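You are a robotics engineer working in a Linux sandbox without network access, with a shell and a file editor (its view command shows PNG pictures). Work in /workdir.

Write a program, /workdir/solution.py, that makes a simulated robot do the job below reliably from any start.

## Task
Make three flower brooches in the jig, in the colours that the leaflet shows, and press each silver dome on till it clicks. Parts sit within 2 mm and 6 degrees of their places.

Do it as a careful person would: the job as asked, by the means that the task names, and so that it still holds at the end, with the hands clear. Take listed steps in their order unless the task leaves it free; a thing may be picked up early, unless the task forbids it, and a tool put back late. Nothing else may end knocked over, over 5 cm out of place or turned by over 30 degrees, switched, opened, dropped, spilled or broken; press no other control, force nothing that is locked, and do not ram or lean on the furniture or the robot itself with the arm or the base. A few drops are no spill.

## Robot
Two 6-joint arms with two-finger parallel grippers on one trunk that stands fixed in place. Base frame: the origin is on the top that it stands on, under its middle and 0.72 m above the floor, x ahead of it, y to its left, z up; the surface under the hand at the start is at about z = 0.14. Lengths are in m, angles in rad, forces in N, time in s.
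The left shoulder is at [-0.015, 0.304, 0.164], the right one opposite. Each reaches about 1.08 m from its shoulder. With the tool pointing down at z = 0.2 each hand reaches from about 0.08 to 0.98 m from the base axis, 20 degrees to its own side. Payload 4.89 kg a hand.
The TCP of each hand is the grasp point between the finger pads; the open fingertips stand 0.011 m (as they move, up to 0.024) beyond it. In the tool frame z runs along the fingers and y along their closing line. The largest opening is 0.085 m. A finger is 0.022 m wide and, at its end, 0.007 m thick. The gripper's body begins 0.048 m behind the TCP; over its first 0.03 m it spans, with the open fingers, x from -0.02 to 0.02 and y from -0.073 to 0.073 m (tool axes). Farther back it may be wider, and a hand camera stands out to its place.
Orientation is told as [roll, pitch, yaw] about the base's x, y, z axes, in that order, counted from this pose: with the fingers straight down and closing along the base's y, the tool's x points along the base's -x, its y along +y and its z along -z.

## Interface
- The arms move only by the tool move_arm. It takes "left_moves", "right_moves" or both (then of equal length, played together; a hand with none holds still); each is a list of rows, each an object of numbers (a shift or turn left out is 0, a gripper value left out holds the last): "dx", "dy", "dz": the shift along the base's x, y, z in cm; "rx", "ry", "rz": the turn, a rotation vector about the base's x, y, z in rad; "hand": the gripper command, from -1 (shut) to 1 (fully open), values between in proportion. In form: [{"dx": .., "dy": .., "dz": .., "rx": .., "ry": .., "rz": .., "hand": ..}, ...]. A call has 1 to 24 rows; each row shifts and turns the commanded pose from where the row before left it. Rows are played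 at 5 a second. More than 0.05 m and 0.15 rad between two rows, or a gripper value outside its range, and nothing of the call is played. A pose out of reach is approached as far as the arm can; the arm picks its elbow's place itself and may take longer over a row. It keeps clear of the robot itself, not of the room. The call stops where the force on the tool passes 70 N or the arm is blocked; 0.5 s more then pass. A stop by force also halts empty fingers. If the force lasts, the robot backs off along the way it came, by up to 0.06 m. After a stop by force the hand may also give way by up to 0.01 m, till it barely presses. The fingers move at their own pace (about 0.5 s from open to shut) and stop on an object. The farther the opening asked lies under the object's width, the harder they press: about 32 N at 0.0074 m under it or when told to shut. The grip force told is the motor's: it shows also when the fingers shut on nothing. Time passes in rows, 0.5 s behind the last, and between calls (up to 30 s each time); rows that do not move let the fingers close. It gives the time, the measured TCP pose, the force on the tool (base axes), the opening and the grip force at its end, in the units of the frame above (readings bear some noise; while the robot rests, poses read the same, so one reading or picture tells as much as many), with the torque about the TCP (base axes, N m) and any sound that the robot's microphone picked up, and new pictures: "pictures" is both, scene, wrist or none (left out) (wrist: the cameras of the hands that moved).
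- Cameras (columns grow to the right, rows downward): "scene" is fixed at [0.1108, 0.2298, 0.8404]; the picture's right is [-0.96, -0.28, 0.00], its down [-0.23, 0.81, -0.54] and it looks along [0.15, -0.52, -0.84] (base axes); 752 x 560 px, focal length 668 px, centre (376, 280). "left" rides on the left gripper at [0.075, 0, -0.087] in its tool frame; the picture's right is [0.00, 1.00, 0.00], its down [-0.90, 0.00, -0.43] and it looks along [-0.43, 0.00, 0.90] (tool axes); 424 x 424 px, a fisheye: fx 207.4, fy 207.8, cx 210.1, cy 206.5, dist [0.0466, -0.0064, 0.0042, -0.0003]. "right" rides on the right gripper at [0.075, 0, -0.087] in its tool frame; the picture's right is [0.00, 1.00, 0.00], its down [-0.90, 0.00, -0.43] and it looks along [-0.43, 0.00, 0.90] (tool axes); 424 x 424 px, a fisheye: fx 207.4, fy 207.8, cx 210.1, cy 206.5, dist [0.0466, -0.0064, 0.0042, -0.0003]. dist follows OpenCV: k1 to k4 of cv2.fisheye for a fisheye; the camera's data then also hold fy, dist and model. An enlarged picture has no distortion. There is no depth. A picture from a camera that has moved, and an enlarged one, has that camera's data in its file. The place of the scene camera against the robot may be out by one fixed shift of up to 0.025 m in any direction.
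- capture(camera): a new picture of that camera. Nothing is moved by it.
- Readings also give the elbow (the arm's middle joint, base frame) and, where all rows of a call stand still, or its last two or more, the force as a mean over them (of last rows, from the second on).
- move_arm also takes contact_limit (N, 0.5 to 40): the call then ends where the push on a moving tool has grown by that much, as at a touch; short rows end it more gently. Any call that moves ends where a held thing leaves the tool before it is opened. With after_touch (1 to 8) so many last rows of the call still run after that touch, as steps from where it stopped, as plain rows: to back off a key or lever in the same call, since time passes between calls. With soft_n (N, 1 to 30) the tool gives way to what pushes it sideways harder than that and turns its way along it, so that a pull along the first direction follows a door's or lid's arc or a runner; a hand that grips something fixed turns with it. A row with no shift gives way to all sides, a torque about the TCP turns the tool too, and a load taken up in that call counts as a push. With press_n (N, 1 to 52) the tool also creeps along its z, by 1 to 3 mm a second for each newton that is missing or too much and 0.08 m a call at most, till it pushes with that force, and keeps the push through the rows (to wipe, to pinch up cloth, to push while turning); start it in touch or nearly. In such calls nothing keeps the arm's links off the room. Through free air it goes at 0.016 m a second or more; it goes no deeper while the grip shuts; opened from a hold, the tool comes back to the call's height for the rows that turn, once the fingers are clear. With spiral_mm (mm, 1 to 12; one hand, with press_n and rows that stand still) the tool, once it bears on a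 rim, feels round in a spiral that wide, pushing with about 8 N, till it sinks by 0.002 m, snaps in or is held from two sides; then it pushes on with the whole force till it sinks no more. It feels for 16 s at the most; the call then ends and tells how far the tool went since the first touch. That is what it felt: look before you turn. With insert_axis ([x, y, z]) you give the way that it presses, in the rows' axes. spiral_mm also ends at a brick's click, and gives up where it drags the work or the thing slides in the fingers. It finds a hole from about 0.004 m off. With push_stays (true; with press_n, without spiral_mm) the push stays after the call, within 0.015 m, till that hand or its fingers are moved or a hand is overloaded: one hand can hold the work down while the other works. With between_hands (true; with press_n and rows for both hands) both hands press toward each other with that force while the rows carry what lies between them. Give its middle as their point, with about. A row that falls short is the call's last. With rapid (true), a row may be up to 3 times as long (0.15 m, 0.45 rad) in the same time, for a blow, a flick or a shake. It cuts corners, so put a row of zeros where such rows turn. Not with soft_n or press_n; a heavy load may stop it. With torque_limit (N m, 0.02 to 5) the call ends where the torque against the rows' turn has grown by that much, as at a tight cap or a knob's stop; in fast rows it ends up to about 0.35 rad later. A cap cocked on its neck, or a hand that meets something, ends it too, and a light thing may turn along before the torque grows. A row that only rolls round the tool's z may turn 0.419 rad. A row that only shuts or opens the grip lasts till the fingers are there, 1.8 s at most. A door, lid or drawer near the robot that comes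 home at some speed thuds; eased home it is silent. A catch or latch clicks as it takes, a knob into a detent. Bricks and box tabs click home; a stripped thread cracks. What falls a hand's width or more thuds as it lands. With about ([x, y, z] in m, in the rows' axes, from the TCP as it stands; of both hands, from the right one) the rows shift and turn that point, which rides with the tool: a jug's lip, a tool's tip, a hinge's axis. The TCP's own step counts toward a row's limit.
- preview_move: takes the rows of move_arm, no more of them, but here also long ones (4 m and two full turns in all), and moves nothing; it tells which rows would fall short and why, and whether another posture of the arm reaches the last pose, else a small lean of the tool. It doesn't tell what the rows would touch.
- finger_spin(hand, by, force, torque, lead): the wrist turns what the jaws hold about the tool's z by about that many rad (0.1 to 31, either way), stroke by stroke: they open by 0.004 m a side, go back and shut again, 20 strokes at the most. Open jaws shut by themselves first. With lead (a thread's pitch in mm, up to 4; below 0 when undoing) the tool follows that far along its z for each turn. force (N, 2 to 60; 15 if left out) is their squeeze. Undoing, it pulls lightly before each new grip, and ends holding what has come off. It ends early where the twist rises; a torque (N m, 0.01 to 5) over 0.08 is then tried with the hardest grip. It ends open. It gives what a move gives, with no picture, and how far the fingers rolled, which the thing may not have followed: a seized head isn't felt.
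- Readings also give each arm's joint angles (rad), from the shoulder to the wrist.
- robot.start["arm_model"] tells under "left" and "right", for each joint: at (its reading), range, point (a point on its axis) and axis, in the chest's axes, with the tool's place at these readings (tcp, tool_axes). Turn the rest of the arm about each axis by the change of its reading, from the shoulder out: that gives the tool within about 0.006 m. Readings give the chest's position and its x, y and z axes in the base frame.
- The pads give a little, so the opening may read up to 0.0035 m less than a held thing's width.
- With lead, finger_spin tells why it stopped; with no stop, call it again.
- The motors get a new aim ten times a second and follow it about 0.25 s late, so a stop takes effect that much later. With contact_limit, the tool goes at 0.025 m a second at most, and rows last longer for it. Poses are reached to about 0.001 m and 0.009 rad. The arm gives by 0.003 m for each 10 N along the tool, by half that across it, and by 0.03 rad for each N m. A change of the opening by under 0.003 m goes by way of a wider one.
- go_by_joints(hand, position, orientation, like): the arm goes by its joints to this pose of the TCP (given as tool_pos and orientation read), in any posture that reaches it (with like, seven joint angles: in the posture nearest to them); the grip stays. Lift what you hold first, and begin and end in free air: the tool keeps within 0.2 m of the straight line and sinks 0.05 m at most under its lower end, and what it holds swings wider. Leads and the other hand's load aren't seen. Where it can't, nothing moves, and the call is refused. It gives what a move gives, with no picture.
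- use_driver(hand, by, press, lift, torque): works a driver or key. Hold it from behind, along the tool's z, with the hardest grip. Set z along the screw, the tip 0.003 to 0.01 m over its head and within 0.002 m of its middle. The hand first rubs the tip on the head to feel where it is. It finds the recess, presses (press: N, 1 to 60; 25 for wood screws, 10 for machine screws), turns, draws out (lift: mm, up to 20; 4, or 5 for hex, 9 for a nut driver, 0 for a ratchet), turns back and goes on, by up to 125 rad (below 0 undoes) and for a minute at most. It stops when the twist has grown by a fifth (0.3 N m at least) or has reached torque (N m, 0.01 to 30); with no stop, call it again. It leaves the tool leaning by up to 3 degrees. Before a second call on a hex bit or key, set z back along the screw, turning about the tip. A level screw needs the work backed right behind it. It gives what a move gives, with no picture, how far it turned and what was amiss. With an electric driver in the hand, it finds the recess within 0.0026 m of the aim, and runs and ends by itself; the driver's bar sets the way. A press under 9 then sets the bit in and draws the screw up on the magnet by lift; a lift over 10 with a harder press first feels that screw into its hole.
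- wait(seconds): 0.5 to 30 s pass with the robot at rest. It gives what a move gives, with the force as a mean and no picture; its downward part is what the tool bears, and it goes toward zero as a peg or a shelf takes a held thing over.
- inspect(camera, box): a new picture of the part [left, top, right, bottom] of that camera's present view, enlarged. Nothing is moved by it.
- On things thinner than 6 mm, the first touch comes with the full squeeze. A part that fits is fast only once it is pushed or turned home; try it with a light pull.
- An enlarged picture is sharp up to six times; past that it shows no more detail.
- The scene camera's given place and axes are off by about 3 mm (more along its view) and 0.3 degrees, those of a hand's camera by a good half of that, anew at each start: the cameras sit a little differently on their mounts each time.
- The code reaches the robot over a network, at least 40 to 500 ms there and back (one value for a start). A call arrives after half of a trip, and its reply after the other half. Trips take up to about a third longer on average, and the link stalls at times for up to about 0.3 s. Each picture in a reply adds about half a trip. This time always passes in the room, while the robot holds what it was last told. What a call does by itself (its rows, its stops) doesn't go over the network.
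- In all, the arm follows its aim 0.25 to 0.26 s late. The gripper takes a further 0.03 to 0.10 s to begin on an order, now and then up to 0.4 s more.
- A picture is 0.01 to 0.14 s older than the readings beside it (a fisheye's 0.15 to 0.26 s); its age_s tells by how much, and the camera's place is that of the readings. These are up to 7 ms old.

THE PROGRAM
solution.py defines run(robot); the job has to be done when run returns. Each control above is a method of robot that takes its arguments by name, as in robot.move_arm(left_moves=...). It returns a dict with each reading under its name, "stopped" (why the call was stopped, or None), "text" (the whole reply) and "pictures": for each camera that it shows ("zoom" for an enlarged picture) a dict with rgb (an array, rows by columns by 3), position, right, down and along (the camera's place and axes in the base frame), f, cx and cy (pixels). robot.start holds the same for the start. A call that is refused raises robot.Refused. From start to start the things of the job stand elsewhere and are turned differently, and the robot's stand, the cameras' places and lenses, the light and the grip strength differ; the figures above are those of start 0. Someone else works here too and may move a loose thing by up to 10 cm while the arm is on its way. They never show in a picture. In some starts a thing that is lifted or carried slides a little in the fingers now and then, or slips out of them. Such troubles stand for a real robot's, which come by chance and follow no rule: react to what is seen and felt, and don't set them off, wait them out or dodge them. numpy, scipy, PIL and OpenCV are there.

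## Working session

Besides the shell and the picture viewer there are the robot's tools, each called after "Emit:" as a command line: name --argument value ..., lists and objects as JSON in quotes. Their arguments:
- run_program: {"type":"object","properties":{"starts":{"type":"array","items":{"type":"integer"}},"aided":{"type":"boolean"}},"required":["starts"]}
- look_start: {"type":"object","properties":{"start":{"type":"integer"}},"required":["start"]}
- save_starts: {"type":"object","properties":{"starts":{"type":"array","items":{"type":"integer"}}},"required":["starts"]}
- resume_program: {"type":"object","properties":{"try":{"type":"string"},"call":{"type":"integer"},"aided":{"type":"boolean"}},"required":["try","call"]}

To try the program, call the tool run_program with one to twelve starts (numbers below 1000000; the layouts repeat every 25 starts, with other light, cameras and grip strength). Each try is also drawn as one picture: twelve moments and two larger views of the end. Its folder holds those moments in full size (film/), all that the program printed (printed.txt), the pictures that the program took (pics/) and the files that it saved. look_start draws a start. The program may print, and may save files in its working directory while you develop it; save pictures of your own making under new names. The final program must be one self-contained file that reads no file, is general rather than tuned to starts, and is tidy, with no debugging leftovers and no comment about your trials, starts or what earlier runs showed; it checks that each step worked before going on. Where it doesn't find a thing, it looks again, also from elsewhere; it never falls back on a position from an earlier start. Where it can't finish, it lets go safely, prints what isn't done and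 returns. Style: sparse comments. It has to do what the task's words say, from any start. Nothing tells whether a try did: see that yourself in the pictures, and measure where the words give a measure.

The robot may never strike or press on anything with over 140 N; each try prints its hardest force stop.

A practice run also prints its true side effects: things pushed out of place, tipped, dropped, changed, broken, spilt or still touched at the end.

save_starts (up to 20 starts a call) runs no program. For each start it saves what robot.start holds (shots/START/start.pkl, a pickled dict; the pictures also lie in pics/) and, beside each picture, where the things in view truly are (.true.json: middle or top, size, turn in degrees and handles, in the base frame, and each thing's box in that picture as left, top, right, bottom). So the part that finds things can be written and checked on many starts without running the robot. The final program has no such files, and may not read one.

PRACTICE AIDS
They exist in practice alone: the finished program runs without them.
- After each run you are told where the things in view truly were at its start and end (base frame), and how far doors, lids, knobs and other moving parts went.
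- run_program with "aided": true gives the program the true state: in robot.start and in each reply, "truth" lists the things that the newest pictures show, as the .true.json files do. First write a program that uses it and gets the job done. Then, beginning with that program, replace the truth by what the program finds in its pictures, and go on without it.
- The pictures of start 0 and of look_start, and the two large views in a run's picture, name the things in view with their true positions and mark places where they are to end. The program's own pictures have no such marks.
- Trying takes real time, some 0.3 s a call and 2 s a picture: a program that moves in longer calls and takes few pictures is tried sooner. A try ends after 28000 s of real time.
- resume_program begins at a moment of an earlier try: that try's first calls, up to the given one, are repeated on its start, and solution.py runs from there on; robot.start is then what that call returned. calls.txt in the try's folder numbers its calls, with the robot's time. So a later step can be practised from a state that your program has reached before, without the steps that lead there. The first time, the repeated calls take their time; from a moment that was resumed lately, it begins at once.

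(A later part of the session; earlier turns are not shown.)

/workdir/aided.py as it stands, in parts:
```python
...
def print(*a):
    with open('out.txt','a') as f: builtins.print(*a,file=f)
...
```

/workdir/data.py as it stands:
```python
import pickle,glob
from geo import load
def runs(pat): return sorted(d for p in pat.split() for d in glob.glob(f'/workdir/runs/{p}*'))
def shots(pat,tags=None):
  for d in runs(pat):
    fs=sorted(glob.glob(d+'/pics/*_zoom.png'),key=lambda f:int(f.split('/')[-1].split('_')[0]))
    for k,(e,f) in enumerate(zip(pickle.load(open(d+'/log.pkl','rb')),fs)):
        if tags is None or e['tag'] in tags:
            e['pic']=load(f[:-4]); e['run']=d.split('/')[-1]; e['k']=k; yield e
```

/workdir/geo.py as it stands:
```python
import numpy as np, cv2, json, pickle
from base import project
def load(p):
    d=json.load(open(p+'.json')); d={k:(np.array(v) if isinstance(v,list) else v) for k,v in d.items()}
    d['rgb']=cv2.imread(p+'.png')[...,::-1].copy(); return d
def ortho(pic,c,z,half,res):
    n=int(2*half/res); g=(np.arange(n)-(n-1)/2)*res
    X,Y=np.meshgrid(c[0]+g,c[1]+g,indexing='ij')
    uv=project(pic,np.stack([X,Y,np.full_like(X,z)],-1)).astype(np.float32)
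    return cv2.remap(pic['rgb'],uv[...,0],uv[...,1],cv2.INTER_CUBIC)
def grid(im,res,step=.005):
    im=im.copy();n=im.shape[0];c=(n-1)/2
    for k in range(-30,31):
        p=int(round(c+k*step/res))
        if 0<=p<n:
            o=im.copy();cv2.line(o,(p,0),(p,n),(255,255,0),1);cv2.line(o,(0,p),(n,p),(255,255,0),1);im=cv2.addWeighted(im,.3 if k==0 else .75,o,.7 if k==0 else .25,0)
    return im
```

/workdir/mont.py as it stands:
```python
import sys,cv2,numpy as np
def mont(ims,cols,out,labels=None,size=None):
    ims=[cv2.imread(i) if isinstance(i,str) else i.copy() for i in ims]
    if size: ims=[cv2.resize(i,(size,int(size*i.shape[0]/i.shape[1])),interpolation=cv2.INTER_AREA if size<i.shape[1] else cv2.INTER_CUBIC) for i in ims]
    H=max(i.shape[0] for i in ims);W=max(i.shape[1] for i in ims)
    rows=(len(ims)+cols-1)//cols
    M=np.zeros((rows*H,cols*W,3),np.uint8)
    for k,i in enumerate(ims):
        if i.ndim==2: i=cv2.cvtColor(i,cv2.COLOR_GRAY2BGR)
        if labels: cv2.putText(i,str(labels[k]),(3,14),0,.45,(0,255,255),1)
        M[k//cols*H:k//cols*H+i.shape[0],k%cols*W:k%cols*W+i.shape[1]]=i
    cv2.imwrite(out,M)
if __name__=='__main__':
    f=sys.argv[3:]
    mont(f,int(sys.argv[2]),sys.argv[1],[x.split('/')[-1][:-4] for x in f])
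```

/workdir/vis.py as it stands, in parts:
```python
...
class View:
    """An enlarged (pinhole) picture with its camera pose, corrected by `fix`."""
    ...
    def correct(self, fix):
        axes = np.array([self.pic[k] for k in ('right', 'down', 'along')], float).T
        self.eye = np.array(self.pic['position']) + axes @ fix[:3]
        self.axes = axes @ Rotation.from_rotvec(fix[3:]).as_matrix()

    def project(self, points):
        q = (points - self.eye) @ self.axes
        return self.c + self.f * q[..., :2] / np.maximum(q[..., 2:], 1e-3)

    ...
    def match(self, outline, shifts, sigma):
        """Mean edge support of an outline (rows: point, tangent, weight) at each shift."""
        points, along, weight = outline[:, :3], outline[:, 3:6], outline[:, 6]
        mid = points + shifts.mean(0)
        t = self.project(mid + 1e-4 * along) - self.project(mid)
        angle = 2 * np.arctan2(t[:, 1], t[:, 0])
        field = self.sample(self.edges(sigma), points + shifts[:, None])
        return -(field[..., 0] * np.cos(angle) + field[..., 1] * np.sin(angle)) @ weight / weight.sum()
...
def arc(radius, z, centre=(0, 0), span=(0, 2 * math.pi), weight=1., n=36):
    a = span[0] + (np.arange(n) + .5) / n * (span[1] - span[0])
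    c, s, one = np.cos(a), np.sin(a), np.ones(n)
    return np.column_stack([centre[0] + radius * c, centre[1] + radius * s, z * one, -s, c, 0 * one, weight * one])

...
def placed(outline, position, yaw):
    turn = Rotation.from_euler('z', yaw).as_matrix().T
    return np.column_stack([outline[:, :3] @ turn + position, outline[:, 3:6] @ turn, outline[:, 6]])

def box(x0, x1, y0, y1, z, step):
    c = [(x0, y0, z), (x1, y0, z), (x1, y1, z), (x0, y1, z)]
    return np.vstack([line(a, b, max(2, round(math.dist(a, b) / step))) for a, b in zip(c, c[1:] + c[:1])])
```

```bash
cd /workdir && cat > t2.py <<'E'
from data import *
from vis import *
import itertools,pickle
def jig(g):
    px,pr,t0,t1,tl,w,l,pitch=g
    o=[box(-w,w,-l,l,.016,.008)]
    for k in(-1,0,1):
        o+=[arc(pr,.016,(px,k*pitch),n=24),box(t0,t1,k*pitch-tl,k*pitch+tl,.016,.003)]
    return np.vstack(o)
G=np.array([.007,.0126,-.0305,-.0224,.0151,.0333,.11,.075])
Z=np.zeros((1,3)); FIX={}
SC=np.array([1e-3,1e-3,1e-3,.007,.007,.007])
for run,es in itertools.groupby(shots('008 010',['cal']),lambda e:e['run']):
    es=list(es); V=[View(e['pic']) for e in es]; J=es[0]['P']
    def cost(x,sig,V):
        o=placed(O,[J[0]+x[0]*1e-3,J[1]+x[1]*1e-3,0],x[2]*.01); s=0
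        for v in V:
            v.correct(x[3:9]*SC); s+=v.match(o,Z,sig)[0]
        return -s/len(V)
    O=jig(G); x=np.zeros(9)
    for sig in(4,2,1):
        r=minimize(cost,x,args=(sig,V),method='BFGS',options=dict(eps=.02,gtol=1e-4,maxiter=60)); x=r.x
    print(run,r.fun.round(3),x.round(2),r.nfev); FIX[run]=(x[3:9]*SC,np.array([J[0]+x[0]*1e-3,J[1]+x[1]*1e-3,0]),x[2]*.01)
    for v,e in zip(V,es):
        r=minimize(lambda d:cost(x+np.r_[d,np.zeros(6)],1,[v]),np.zeros(3),method='Nelder-Mead',options=dict(initial_simplex=np.vstack([np.zeros(3),.2*np.eye(3)]),xatol=.005))
        print('     ',r.x.round(2),r.fun.round(3),np.round(e['ori'],3),e['pos'],e['pic']['age_s'])
pickle.dump(FIX,open('fix.pkl','wb'))
E
time python t2.py
```

```text
008_start17 -0.85 [-0.25 -0.79 -0.01 -0.01  0.28 -3.96  0.07 -0.44 -0.21] 863
      [-0.18  0.01  0.01] -0.857 [ 0.001  0.002 -0.004] [ 0.3698 -0.3554  0.1209] 0.178
      [ 0.15  0.03 -0.03] -0.847 [ 0.    -0.004  1.3  ] [ 0.3426 -0.3217  0.0998] 0.173
      [ 0.02  0.02 -0.02] -0.86 [-0.002  0.007 -1.304] [ 0.3429 -0.3878  0.0997] 0.172
      [-0.   -0.03 -0.11] -0.846 [0.003 0.    2.408] [ 0.3073 -0.3313  0.1002] 0.175
010_start13 -0.845 [-0.26 -0.76 -0.22 -0.68  0.53 -2.53 -0.18 -0.58 -0.23] 447
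      [-0.04 -0.05  0.02] -0.855 [-0.002 -0.004  0.   ] [ 0.3696 -0.2555  0.1191] 0.179
      [-0.08  0.02 -0.08] -0.843 [ 0.    -0.002  1.303] [ 0.3426 -0.2213  0.1005] 0.192
      [ 0.03 -0.1   0.23] -0.854 [ 0.002  0.002 -1.302] [ 0.342  -0.2886  0.1005] 0.178
      [ 0.09  0.12 -0.08] -0.836 [0.    0.005 2.4  ] [ 0.3079 -0.2316  0.1002] 0.182
010_start16 -0.75 [-0.56  1.28 -0.36  0.42  0.14  1.34 -0.68  0.41 -0.15] 1031
      [ 0.28 -0.04  0.15] -0.769 [-0.003 -0.01  -0.002] [ 0.3668 -0.2549  0.1202] 0.249
      [-0.14  0.11 -0.18] -0.758 [0.002 0.007 1.303] [ 0.3438 -0.2225  0.101 ] 0.238
      [-0.24  0.16  0.03] -0.753 [ 0.002 -0.003 -1.304] [ 0.3427 -0.2881  0.1   ] 0.226
      [ 0.28 -0.07 -0.06] -0.738 [0.    0.005 2.407] [ 0.3071 -0.2313  0.0998] 0.235
010_start18 -0.841 [-0.63  0.81 -0.02 -0.27 -0.48  0.85 -0.26 -0.11  0.02] 607
      [ 0.14  0.06 -0.13] -0.852 [ 0.    -0.003 -0.002] [ 0.3692 -0.256   0.1192] 0.157
      [-0.19 -0.02  0.02] -0.84 [ 0.    -0.004  1.301] [ 0.3426 -0.222   0.0995] 0.158
      [-0.19 -0.03 -0.03] -0.853 [ 0.005  0.004 -1.302] [ 0.3422 -0.2886  0.1012] 0.158
      [ 0.16 -0.01 -0.27] -0.838 [-2.000e-03 -3.000e-03  2.405e+00] [ 0.3078 -0.2308  0.1005] 0.179
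010_start24 -0.834 [ 0.46  1.16 -0.17 -0.57  0.03  1.88 -0.86 -0.73 -0.14] 588
      [-0.02 -0.06  0.14] -0.844 [-0.002 -0.007 -0.002] [ 0.3684 -0.357   0.1209] 0.197
      [-0.08  0.01 -0.11] -0.829 [0.003 0.002 1.302] [ 0.3428 -0.3214  0.099 ] 0.198
      [-0.08  0.08 -0.12] -0.843 [ 0.003  0.004 -1.3  ] [ 0.3431 -0.3885  0.0989] 0.185
      [0.03 0.07 0.19] -0.826 [0.    0.    2.398] [ 0.3072 -0.3317  0.0999] 0.182
010_start4 -0.806 [ 0.75 -0.89 -0.16  0.17  0.44  0.58 -0.87  0.18  0.01] 401
      [-0.17  0.12  0.11] -0.822 [-0.007 -0.005  0.   ] [ 0.3675 -0.3537  0.1203] 0.181
      [ 0.19 -0.04 -0.09] -0.805 [ 0.005 -0.002  1.298] [ 0.345  -0.3224  0.1002] 0.189
      [ 0.12 -0.07 -0.27] -0.81 [ 0.     0.002 -1.3  ] [ 0.3424 -0.3883  0.1006] 0.192
      [-0.09  0.06  0.24] -0.807 [0.    0.007 2.404] [ 0.3075 -0.3302  0.1005] 0.201
010_start9 -0.811 [ 0.82  0.61 -0.28  0.58  0.26 -3.09  0.44  0.81  0.18] 572
      [ 0.24  0.13 -0.02] -0.829 [-0.002  0.    -0.004] [ 0.3679 -0.255   0.1204] 0.174
      [ 0.11 -0.08 -0.18] -0.813 [-0.004  0.     1.304] [ 0.3437 -0.2206  0.0988] 0.192
      [-0.13 -0.06  0.11] -0.815 [ 0.007 -0.004 -1.302] [ 0.3428 -0.2894  0.1012] 0.182
      [-0.02  0.03 -0.36] -0.803 [-0.005  0.     2.402] [ 0.3079 -0.2308  0.1017] 0.188
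real	0m7.220s
user	0m7.279s
sys	0m0.122s
```

```bash
cd /workdir && cat > t1.py <<'E'
from data import *
from mont import mont
import numpy as np
want={('13',14),('13',15),('16',14),('9',12),('4',15),('9',18),('13',17),('13',18),('16',15),('16',17),('9',17),('9',19),('4',16),('18',12),('24',18),('16',18)}
ims=[];lab=[]
for e in shots('010',['hover']):
  if (e['run'][9:],e['k']) in want:
    from vis import View
    v=View(e['pic']); u=v.project(e['P']+[0,0,.008]).astype(int)
    im=e['pic']['rgb'][u[1]-85:u[1]+85,u[0]-85:u[0]+85,::-1].astype(float); im=np.clip(im*110/np.median(im),0,255).astype(np.uint8)
    ims.append(im); lab.append(e['run'][9:]+' '+str(e['k'])+' p%d'%np.degrees(e['ori'][1]))
for e in shots('008'):
  if e['k'] in (18,21,22,85,86,89,68,87):
    ims.append(e['pic']['rgb'][...,::-1]); lab.append(e['tag']+' '+str(e['k']))
mont(ims,6,'v/a.png',lab,size=330)
E
python t1.py
```

```text
(no output)
```

View /workdir/v/a.png

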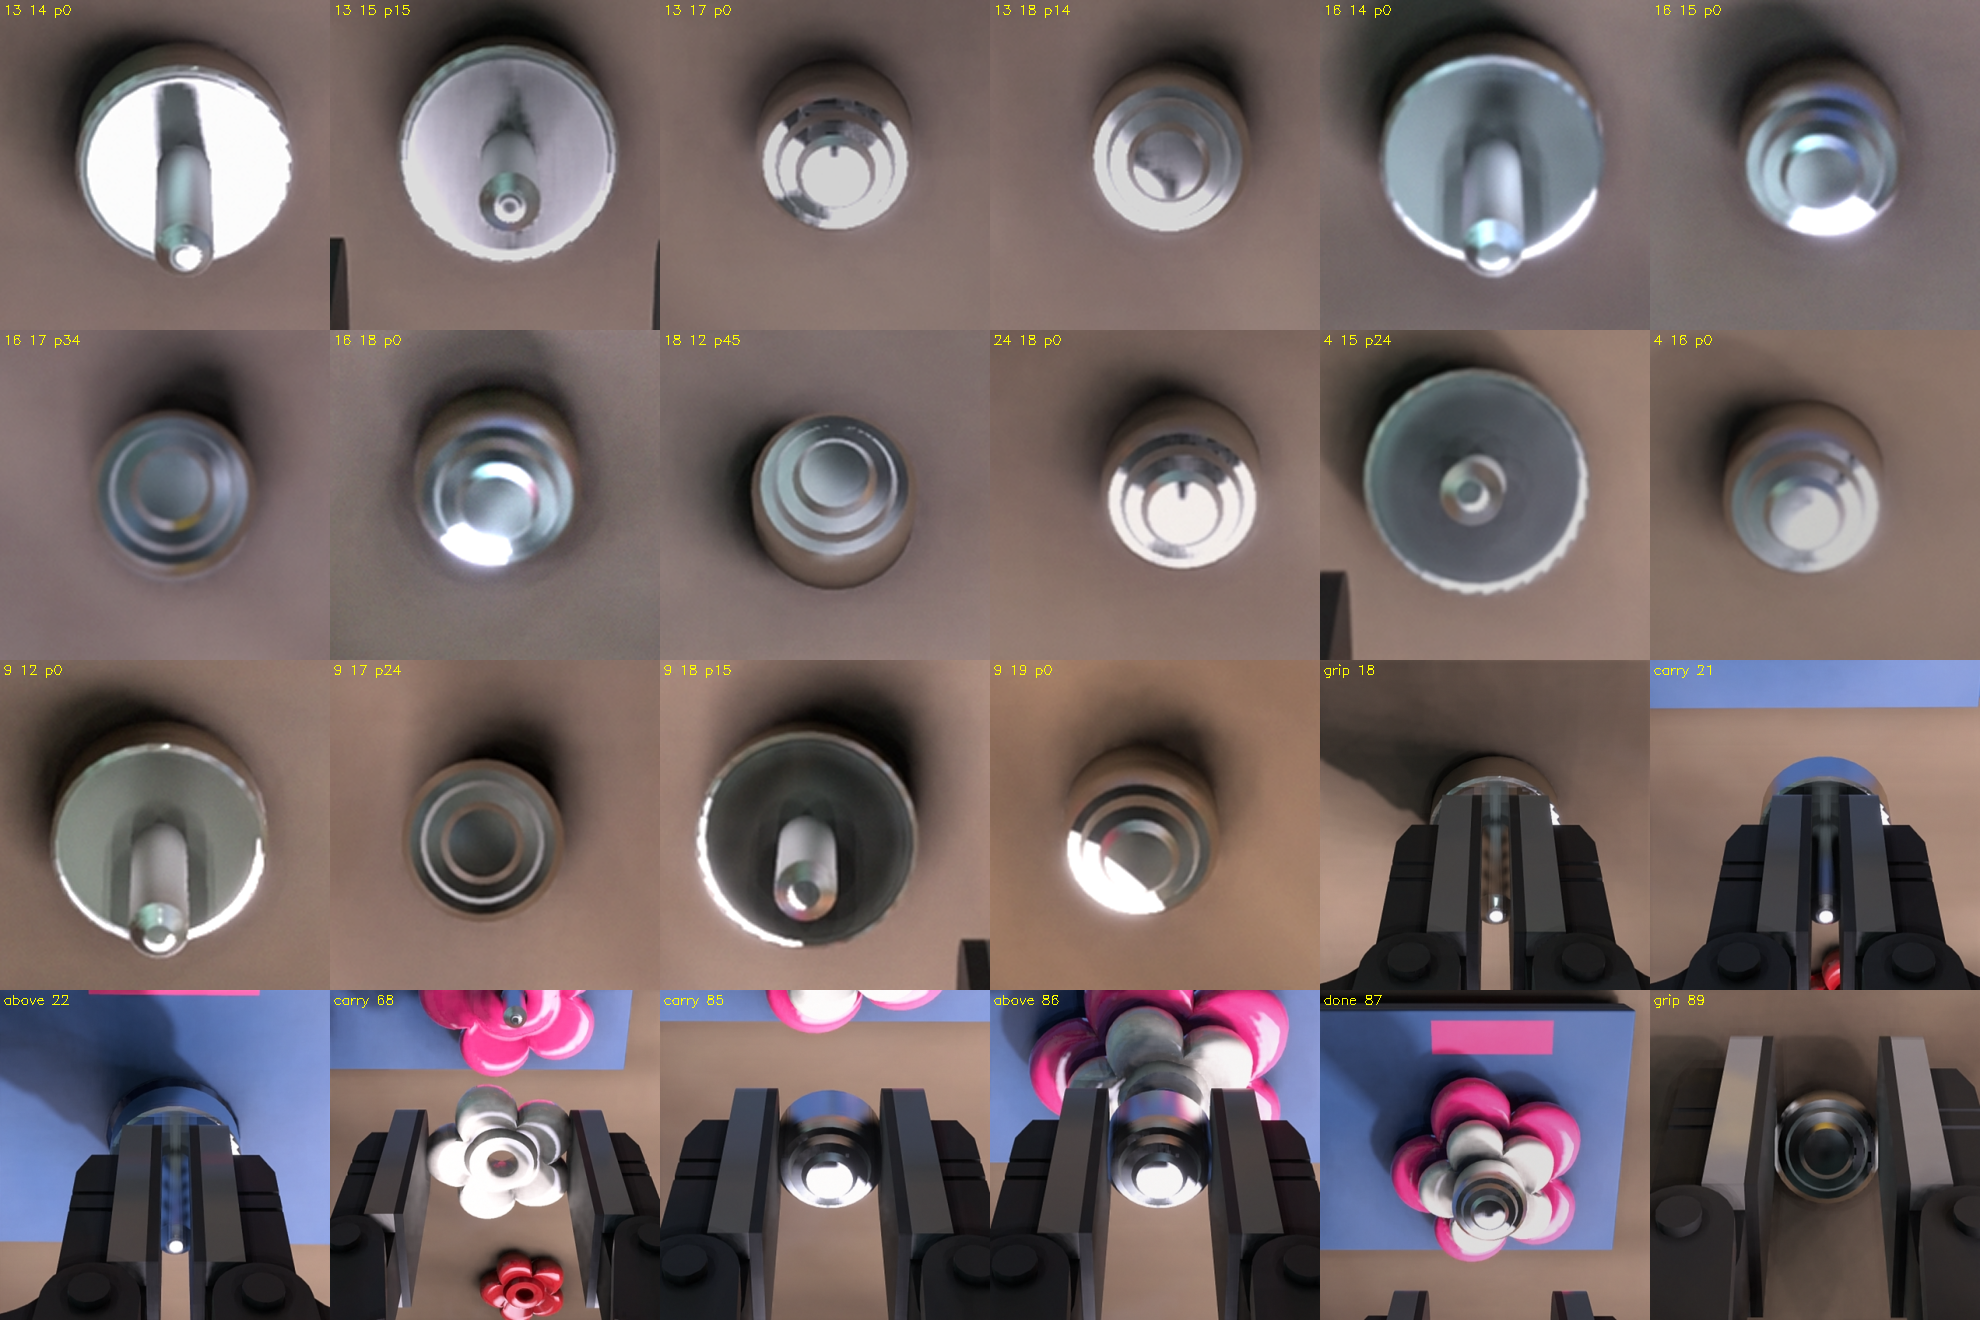

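```bash
cd /workdir && cat > t3.py <<'E'
from data import *
from vis import *
from mont import mont
import pickle
FIX=pickle.load(open('fix.pkl','rb'))
KIND={'brooch back':'back','large flower button':'large','small flower button':'small','centre dome':'dome'}
def part(e): return [t for t in e['truth'] if t['name'] in KIND][e['i']]
def grid(reach,step):
    g=np.arange(-round(reach/step),round(reach/step)+1)*step
    return np.stack([*np.meshgrid(g,g),np.zeros((len(g),len(g)))],-1).reshape(-1,3)
def off(run):
    J=FIX[run][1]; return J-[.327,round(J[1]/.05+.1)*.05-.005,0]
def flower(s,z=.004,rc=.015,rp=.0105,sp=1.2):
    o=[arc(rp*s,z,(rc*s*math.cos(a),rc*s*math.sin(a)),(a-sp,a+sp),n=14) for a in np.arange(5)*2*math.pi/5]
    return np.vstack(o)
M={'back':np.vstack([arc(.0118,.0075),arc(.0017,.031,n=12)]),'dome':np.vstack([arc(.008,.009),arc(.0038,.013,n=24)]),'large':flower(1),'small':flower(.7)}
if __name__=='__main__':
  ims=[];labs=[]
  for kind in M:
    acc=[];errs=[]
    for e in shots('008 010',['hover','setdown']):
        t=part(e)
        if KIND[t['name']]!=kind: continue
        v=View(e['pic'],FIX[e['run']][0]); c=np.array([*t['centre'][:2],0])+off(e['run'])
        if np.hypot(*(c-e['P'])[:2])>.01: continue
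        o=placed(M[kind],c,math.radians(t['yaw'])); S=grid(.002,.0001); sc=v.match(o,S,1.2); d=S[sc.argmax()]
        u=v.eye-c; b=math.atan2(u[1],u[0])
        errs.append([*(d[:2]*1e3),1e3*(d[0]*math.cos(b)+d[1]*math.sin(b)),np.hypot(*u[:2])/u[2],sc.max()])
        zs=np.arange(-.002,.033 if kind=='back' else .016,.0002); rs=np.arange(.0005,.014,.0001)
        Z=np.column_stack([0*zs,0*zs,zs])
        acc.append([[v.match(placed(arc(r,0,span=sp,n=20),c+d,b),Z,.8) for r in rs] for sp in((-1.3,1.3),(1.84,4.44),(0,6.283))])
    errs=np.array(errs); print(kind,len(errs),errs.mean(0).round(2),errs.std(0).round(2),np.polyfit(errs[:,3],errs[:,2],1))
    A=np.mean(acc,0)
    for a,n in zip(A,('near','far','all')):
        im=cv2.applyColorMap(np.clip(a.T[::-1]*300,0,255).astype(np.uint8),cv2.COLORMAP_JET); im=cv2.resize(im,None,fx=2,fy=4,interpolation=cv2.INTER_NEAREST)
        ims.append(im);labs.append(kind+n)
        from scipy.ndimage import maximum_filter
        pk=np.argwhere((a==maximum_filter(a,(5,7)))&(a>.35)); print('  ',n,[(round(rs[i]*1e3,1).item(),round(zs[j]*1e3,1).item(),a[i,j].round(2).item()) for i,j in pk])
  mont(ims,6,'v/a.png',labs)
E
time python t3.py
```

```text
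back 24 [ 0.27  0.45 -0.42  0.31  0.65] [0.7  0.55 0.65 0.14 0.06] [-1.88341893  0.17063152]
   near [(1.7, 31.4, 0.37), (2.9, 28.8, 0.46), (3.0, 10.0, 0.53), (9.9, 6.2, 0.38), (11.0, 9.4, 0.47), (11.7, -2.0, 0.51), (11.9, 1.0, 0.56), (11.9, 2.6, 0.56), (12.0, 7.8, 0.74), (12.1, 12.2, 0.55), (12.9, 0.8, 0.39), (13.8, -2.0, 0.37)]
   far [(1.7, 30.4, 0.67), (3.0, 29.2, 0.53), (3.2, 27.6, 0.51), (8.6, 16.0, 0.39), (11.7, 8.6, 0.66)]
   all [(1.6, 30.8, 0.5), (3.0, 29.2, 0.48), (10.7, 8.6, 0.4), (11.2, 5.4, 0.44), (12.0, 7.8, 0.67), (13.1, 1.8, 0.36)]
dome 25 [ 0.34  0.19 -0.45  0.32  0.66] [0.53 0.46 0.54 0.15 0.06] [-0.83200852 -0.18424156]
   near [(3.1, 3.4, 0.38), (3.2, 8.0, 0.4), (3.6, 12.0, 0.65), (3.7, -1.2, 0.38), (4.0, 3.0, 0.37), (4.0, 5.6, 0.39), (4.4, 11.0, 0.55), (5.8, 4.0, 0.45), (6.1, 11.0, 0.6), (6.3, 0.4, 0.45), (6.5, 1.2, 0.45), (6.7, 9.6, 0.55), (8.0, 9.6, 0.72), (8.0, 15.6, 0.45), (8.3, 13.2, 0.5), (8.4, 0.8, 0.52), (8.8, -0.4, 0.56), (8.9, 2.4, 0.53), (9.0, 7.4, 0.53)]
   far [(3.4, 12.4, 0.5), (4.3, 11.4, 0.5), (7.8, 9.4, 0.76)]
   all [(3.6, 12.0, 0.57), (4.4, 11.0, 0.54), (5.9, 10.4, 0.43), (6.2, 8.0, 0.38), (6.5, 12.4, 0.47), (6.7, 9.4, 0.44), (6.8, 6.2, 0.36), (7.2, 11.2, 0.49), (7.9, 9.2, 0.74), (8.8, 7.0, 0.5), (9.0, 0.4, 0.41), (9.0, 3.2, 0.42)]
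large 21 [ 0.76  0.82 -0.98  0.39  0.73] [0.96 0.86 1.08 0.14 0.05] [-3.46554236  0.35942418]
   near [(3.2, 4.8, 0.68), (5.5, 1.2, 0.38), (5.8, 3.8, 0.4), (6.2, 6.6, 0.37), (6.7, 6.0, 0.37), (6.8, 4.0, 0.37), (7.4, 7.8, 0.37), (7.8, 4.4, 0.42), (8.1, 6.8, 0.42), (8.8, 8.0, 0.41), (12.8, 3.6, 0.5)]
   far [(3.2, 2.4, 0.59), (3.2, 11.4, 0.51), (3.7, 5.0, 0.61), (5.3, 7.6, 0.4), (6.1, 6.0, 0.39), (6.5, 15.2, 0.36), (7.1, 4.0, 0.39), (7.5, 13.4, 0.38), (7.7, 6.0, 0.4), (8.1, 3.8, 0.4), (10.3, 8.4, 0.39), (12.1, 4.4, 0.45), (12.3, 6.4, 0.43), (12.8, 5.2, 0.43), (13.4, 2.0, 0.5)]
   all [(3.0, 4.0, 0.59), (3.5, 5.6, 0.64), (6.1, 5.8, 0.38), (6.5, 5.4, 0.38), (6.7, 8.2, 0.37), (6.8, 6.0, 0.37), (7.9, 5.0, 0.4), (9.5, 9.6, 0.36), (12.9, 3.2, 0.5), (13.1, 4.2, 0.5)]
small 21 [ 0.5   0.28 -0.63  0.28  0.8 ] [0.74 0.73 0.72 0.17 0.06] [-1.38897686 -0.2466656 ]
   near [(3.1, 1.0, 0.45), (3.2, 5.8, 0.74), (5.1, 0.6, 0.38), (7.3, 1.8, 0.52), (7.3, 6.2, 0.7), (8.4, 4.6, 0.58), (8.5, 9.0, 0.54)]
   far [(2.5, 15.8, 0.42), (2.7, 13.0, 0.49), (3.0, 6.8, 0.65), (3.2, 3.4, 0.69), (7.3, 7.4, 0.56), (7.5, 5.8, 0.58), (8.6, 3.6, 0.52)]
   all [(3.1, 4.8, 0.69), (7.3, 6.4, 0.64), (8.4, 4.6, 0.55)]
real	0m12.180s
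user	0m12.167s
sys	0m0.142s
```

View /workdir/v/a.png

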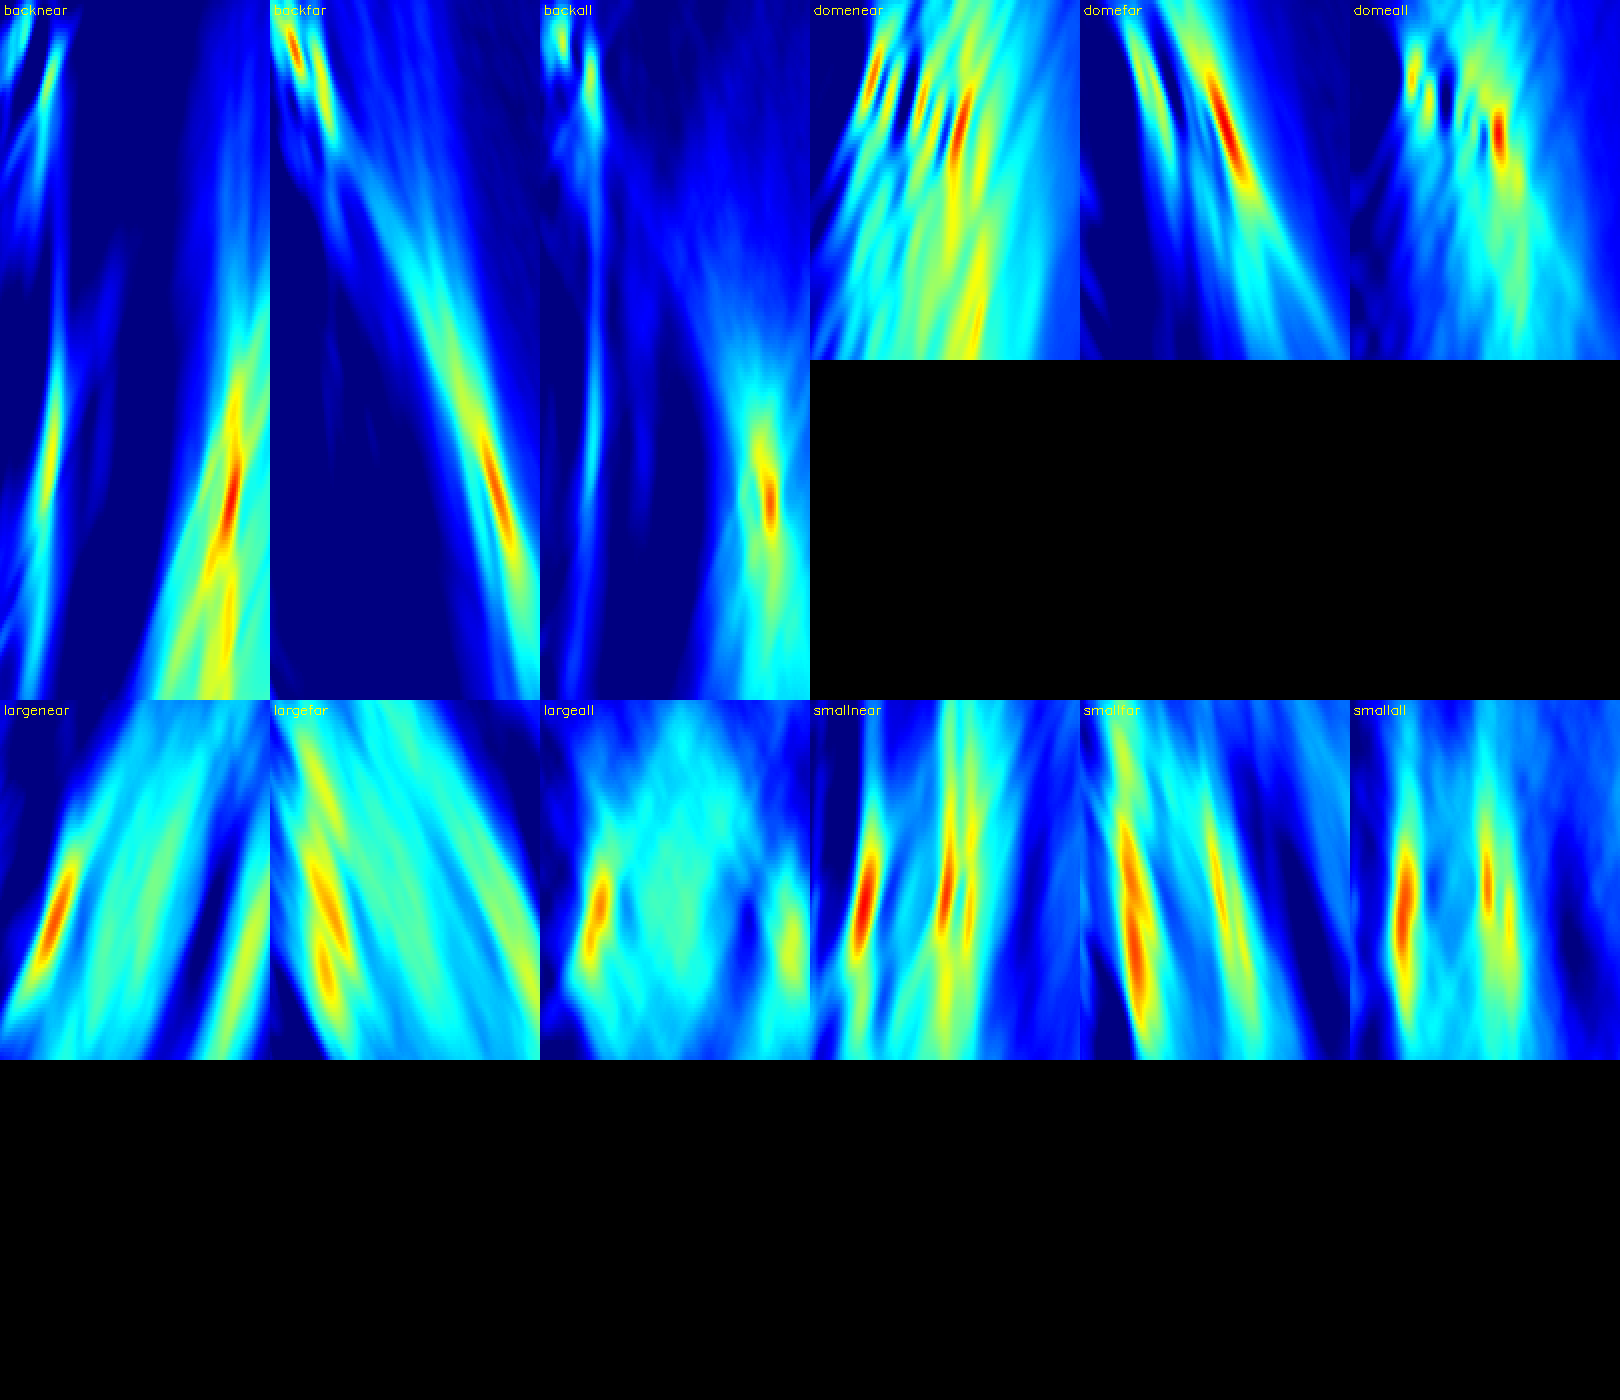

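```bash
cd /workdir && cat > t1.py <<'E'
from t3 import *
want={('13',16),('13',12),('16',20),('16',21),('24',22),('24',21),('4',13),('16',13),('9',14),('18',21),('24',15),('13',20)}
ims=[];lab=[]
for e in shots('010',['hover']):
  if (e['run'][9:],e['k']) in want:
    t=part(e);kind=KIND[t['name']]
    v=View(e['pic'],FIX[e['run']][0]); c=np.array([*t['centre'][:2],0])+off(e['run']); u=v.project(c+[0,0,.004]).astype(int); h=130 if kind=='large' else 95
    im=e['pic']['rgb'][u[1]-h:u[1]+h,u[0]-h:u[0]+h,::-1].astype(float); im=np.clip(im*110/np.median(im),0,255).astype(np.uint8)
    im=cv2.resize(im,(480,480),interpolation=cv2.INTER_CUBIC)
    for p in (v.project(placed(M[kind],c,math.radians(t['yaw']))[:,:3])-u+h+.5)*240/h-.5: cv2.circle(im,tuple(p.round().astype(int)),1,(255,0,0),-1)
    ims.append(im); lab.append(e['run'][9:]+' '+str(e['k'])+' p%d'%np.degrees(e['ori'][1]))
mont(ims,4,'v/a.png',lab)
E
python t1.py
```

```text
(no output)
```

View /workdir/v/a.png

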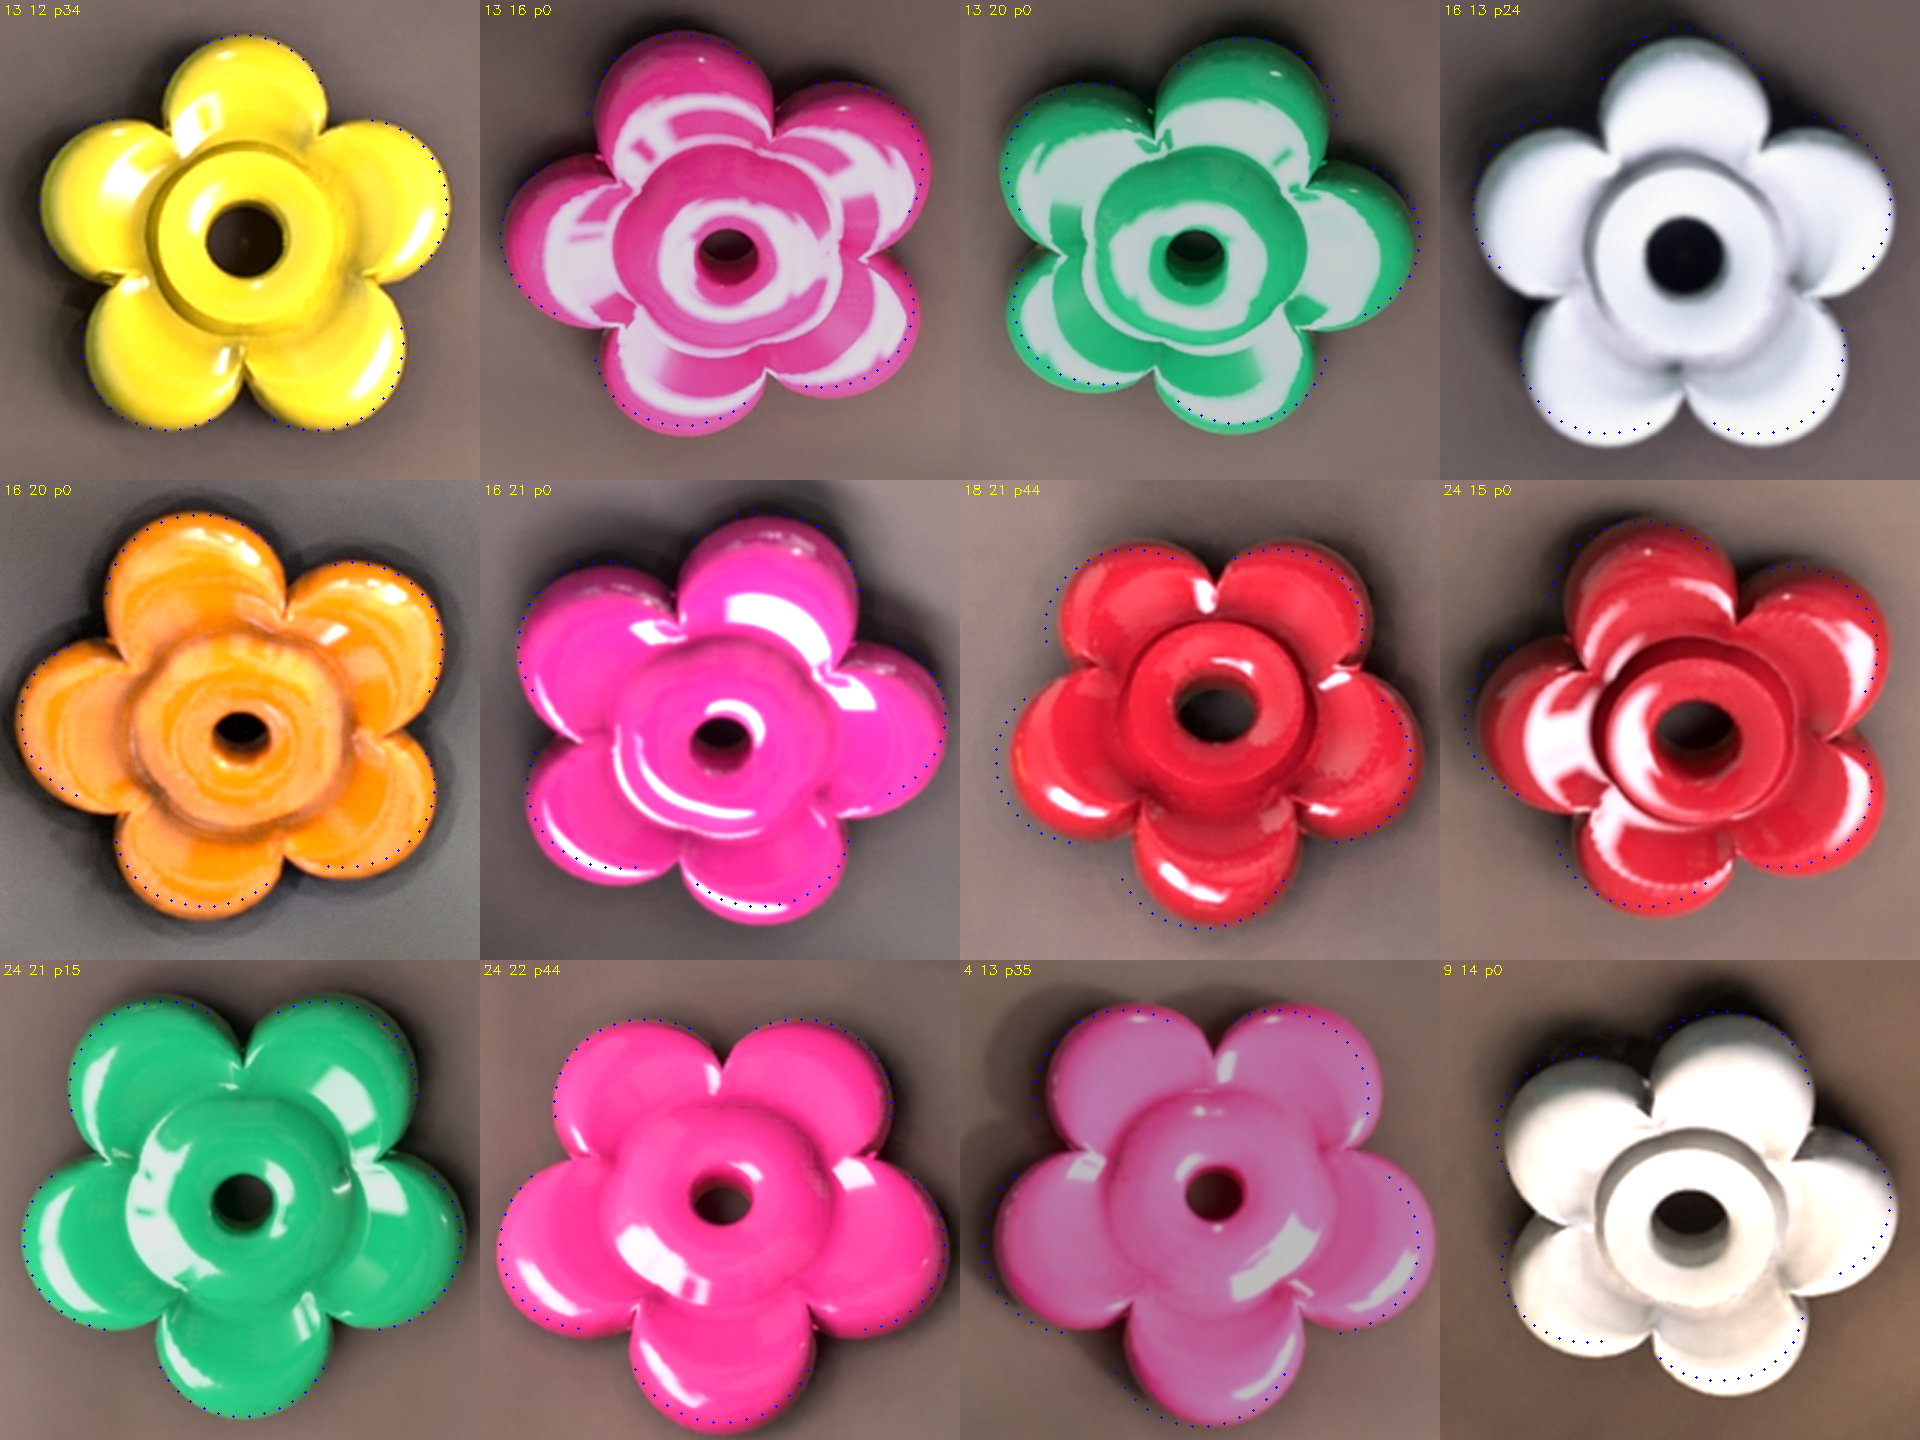

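```bash
cd /workdir && cat > t4.py <<'E'
from t3 import *
def petals(rc,rp,z0,rho,eye,yaw,sp=1.35):
    o=np.vstack([arc(rp,z0,(rc*math.cos(a),rc*math.sin(a)),(a-sp,a+sp),n=14) for a in yaw+np.arange(5)*2*math.pi/5])
    n=np.column_stack([o[:,4],-o[:,3],0*o[:,0]]); v=eye-o[:,:3]; psi=np.arctan2(-(n*v).sum(1),v[:,2])
    o[:,:3]+=rho*(n*(np.cos(psi)-1)[:,None]+np.outer(np.sin(psi),[0,0,1])); return o
def samples(kind,tags=('hover','setdown')):
    out=[]
    for e in shots('008 010',tags):
        t=part(e)
        if KIND[t['name']]!=kind: continue
        v=View(e['pic'],FIX[e['run']][0]); c=np.array([*t['centre'][:2],0])+off(e['run'])
        if np.hypot(*(c-e['P'])[:2])>.01: continue
        out.append((v,c,math.radians(t['yaw']),e))
    return out
if __name__=='__main__':
  for kind,s in(('large',1),('small',.7)):
    S=samples(kind); g=np.array([15.5*s,10*s,5,3]); D=[np.zeros(3) for _ in S]
    for it in range(5):
        for i,(v,c,y,e) in enumerate(S):
            G=grid(.002,.0001); sc=v.match(placed(petals(*g*1e-3,v.eye-c,y),c,0),G,1.2); D[i]=G[sc.argmax()]
        def cost(p): return -np.mean([v.match(placed(petals(*np.array([p[0],p[1],g[2],p[2]])*1e-3,v.eye-c,y),c+d,0),np.zeros((1,3)),1.2)[0] for (v,c,y,e),d in zip(S,D)])
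        r=minimize(cost,g[[0,1,3]],method='Nelder-Mead',options=dict(xatol=.02,fatol=1e-3)); g[[0,1,3]]=r.x
        U=np.array([(v.eye-c)[:2]/(v.eye-c)[2] for v,c,y,e in S]); E=np.array(D)[:,:2]*1e3
        k=(U*E).sum()/(U*U).sum(); g[2]-=k
        print(kind,g.round(2),round(r.fun,3),'slope',round(k,2),E.mean(0).round(2),E.std(0).round(2))
    for (v,c,y,e),d in zip(S,D): print('   ',e['run'],e['k'],c.round(2),np.degrees(e['ori']).round(0),(d*1e3).round(1))
E
time python t4.py
```

```text
large [15.39 10.25  5.57  2.16] -0.775 slope -0.57 [0.32 0.31] [0.88 0.92]
large [15.3  10.28  4.85  3.77] -0.792 slope 0.72 [-0.05  0.  ] [0.88 1.03]
large [15.31 10.35  4.82  4.6 ] -0.799 slope 0.03 [0.12 0.16] [0.9  0.98]
large [15.27 10.37  4.62  5.72] -0.809 slope 0.2 [0.08 0.11] [0.87 0.98]
large [15.29 10.37  4.44  6.25] -0.813 slope 0.17 [0.09 0.11] [0.87 0.96]
    008_start17 43 [ 0.41 -0.15  0.  ] [ 0. -1. 44.] [-0.1  0.9  0. ]
    008_start17 50 [ 0.16 -0.13  0.  ] [-0. -0. 73.] [-1.4 -0.5  0. ]
    008_start17 57 [ 0.31 -0.12  0.  ] [ 0. -0. 37.] [-0.5 -0.9  0. ]
    010_start13 16 [ 0.43 -0.19  0.  ] [-0.  0. 14.] [0.  0.8 0. ]
    010_start13 20 [ 0.28 -0.03  0.  ] [-0.  0. 46.] [ 0.6 -0.5  0. ]
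    010_start13 22 [0.18 0.03 0.  ] [-0.  0. 88.] [0.6 1.8 0. ]
    010_start16 20 [ 0.46 -0.04  0.  ] [ 1.  0. 54.] [0.4 0.2 0. ]
    010_start16 21 [ 0.35 -0.08  0.  ] [ 0. -0. 40.] [0.8 0.6 0. ]
    010_start16 22 [ 0.23 -0.13  0.  ] [-1. -0. 47.] [-0.4 -1.3  0. ]
    010_start18 15 [ 0.48 -0.41  0.  ] [ 0.  0. -7.] [-1.2  0.8  0. ]
    010_start18 19 [ 0.38 -0.04  0.  ] [-0.  0. 46.] [-2.  -0.1  0. ]
    010_start18 23 [ 0.24 -0.1   0.  ] [ 0.  0. 66.] [1.4 1.2 0. ]
    010_start24 16 [ 0.45 -0.35  0.  ] [ 0.  0. 20.] [ 0.4 -0.2  0. ]
    010_start24 21 [ 0.17 -0.23  0.  ] [ 0. 15. 95.] [ 0.  -0.5  0. ]
    010_start24 22 [ 0.09 -0.31  0.  ] [-1. 45. 89.] [0.2 1.1 0. ]
    010_start4 13 [ 0.18 -0.5   0.  ] [-1. 35. -8.] [-0.1  1.7  0. ]
    010_start4 21 [ 0.18 -0.28  0.  ] [ 0. 25. 61.] [0.9 0.7 0. ]
    010_start4 23 [ 0.05 -0.24  0.  ] [-0. 25. 95.] [-0.8 -1.9  0. ]
    010_start9 16 [ 0.4  -0.12  0.  ] [ 0.  0. 56.] [ 1.  -0.1  0. ]
    010_start9 22 [ 0.26 -0.01  0.  ] [-0. -0. 47.] [ 0.9 -0.5  0. ]
    010_start9 23 [ 0.11 -0.02  0.  ] [-0.  0. 81.] [ 1.1 -0.9  0. ]
small [10.62  7.21  5.47  4.04] -0.831 slope -0.47 [0.21 0.25] [0.64 0.71]
small [10.58  7.2   5.12  5.03] -0.836 slope 0.36 [0.06 0.21] [0.63 0.69]
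small [10.6   7.21  5.08  5.15] -0.837 slope 0.04 [0.1  0.22] [0.63 0.68]
small [10.61  7.2   5.01  5.4 ] -0.837 slope 0.07 [0.1  0.21] [0.62 0.67]
small [10.61  7.2   4.96  5.6 ] -0.837 slope 0.05 [0.1  0.21] [0.63 0.67]
    008_start17 64 [ 0.42 -0.49  0.  ] [  0.   0. -19.] [0.2 0.8 0. ]
    008_start17 71 [ 0.46 -0.27  0.  ] [0. 0. 3.] [-0.4 -0.3  0. ]
    008_start17 74 [ 0.46 -0.27  0.  ] [0. 0. 3.] [-0.3 -0.7  0. ]
    010_start13 12 [ 0.18 -0.51  0.  ] [  0.  35. -19.] [0.2 0.2 0. ]
    010_start13 13 [ 0.32 -0.49  0.  ] [ 0. 15. 13.] [ 0.1 -0.4  0. ]
    010_start13 21 [ 0.12 -0.21  0.  ] [ 0. 14. 64.] [-0.6 -1.1  0. ]
    010_start16 12 [ 0.16 -0.48  0.  ] [-0. 45. -5.] [ 1.6 -0.1  0. ]
    010_start16 13 [ 0.25 -0.49  0.  ] [ 0. 25. 11.] [0.8 0.4 0. ]
    010_start16 19 [ 0.2 -0.3  0. ] [ 0. 25. 70.] [-0.2  0.2  0. ]
    010_start18 13 [ 0.24 -0.47  0.  ] [-0. 25.  3.] [-0.1 -0.7  0. ]
    010_start18 17 [ 0.19 -0.35  0.  ] [-0. 35. 60.] [-0.8 -0.5  0. ]
    010_start18 21 [ 0.12 -0.31  0.  ] [ 0. 45. 64.] [-1.   0.5  0. ]
    010_start24 12 [ 0.15 -0.56  0.  ] [  0.  25. -29.] [ 0.9 -0.4  0. ]
    010_start24 15 [ 0.43 -0.45  0.  ] [-0.  0. -9.] [-0.1  1.1  0. ]
    010_start24 19 [ 0.21 -0.32  0.  ] [ 0. 25. 57.] [0.  1.1 0. ]
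    010_start4 12 [ 0.13 -0.58  0.  ] [  0.  35. -11.] [0.2 0.4 0. ]
    010_start4 14 [ 0.45 -0.57  0.  ] [  0.   1. -18.] [0.5 1.1 0. ]
    010_start4 17 [ 0.46 -0.35  0.  ] [-0.  0. 14.] [0.  1.2 0. ]
    010_start9 13 [ 0.41 -0.34  0.  ] [-0.  0.  2.] [1.3 0.2 0. ]
    010_start9 14 [ 0.43 -0.26  0.  ] [-0.  0. 21.] [0.  0.7 0. ]
    010_start9 20 [ 0.24 -0.2   0.  ] [ 0. -0. 35.] [-0.2  0.8  0. ]
real	0m5.510s
user	0m5.641s
sys	0m0.170s
```

```bash
cd /workdir && cat > t5.py <<'E'
from t4 import *
for kind,g in(('large',[15.3,10.35,4.6,5.7]),('small',[10.6,7.2,5,5.4])):
    S=samples(kind); E=[]
    for i,(v,c,y,e) in enumerate(S):
        G=grid(.003,.0001); sc=v.match(placed(petals(*np.array(g)*1e-3,v.eye-c,y),c,0),G,1.2); d=G[sc.argmax()]*1e3
        ty=e['ori'][2]; u=(v.eye-c)[:2]/(v.eye-c)[2]
        E.append([d[0]*math.cos(y)+d[1]*math.sin(y),-d[0]*math.sin(y)+d[1]*math.cos(y),d[0]*math.cos(ty)+d[1]*math.sin(ty),-d[0]*math.sin(ty)+d[1]*math.cos(ty)])
    E=np.array(E); print(kind,E.mean(0).round(2),E.std(0).round(2))
E
time python t5.py
```

```text
large [-1.05 -0.04 -0.01 -0.  ] [0.54 0.56 1.01 0.83]
small [-0.72  0.01  0.18  0.35] [0.41 0.48 0.66 0.57]
real	0m3.028s
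user	0m2.908s
sys	0m0.312s
```

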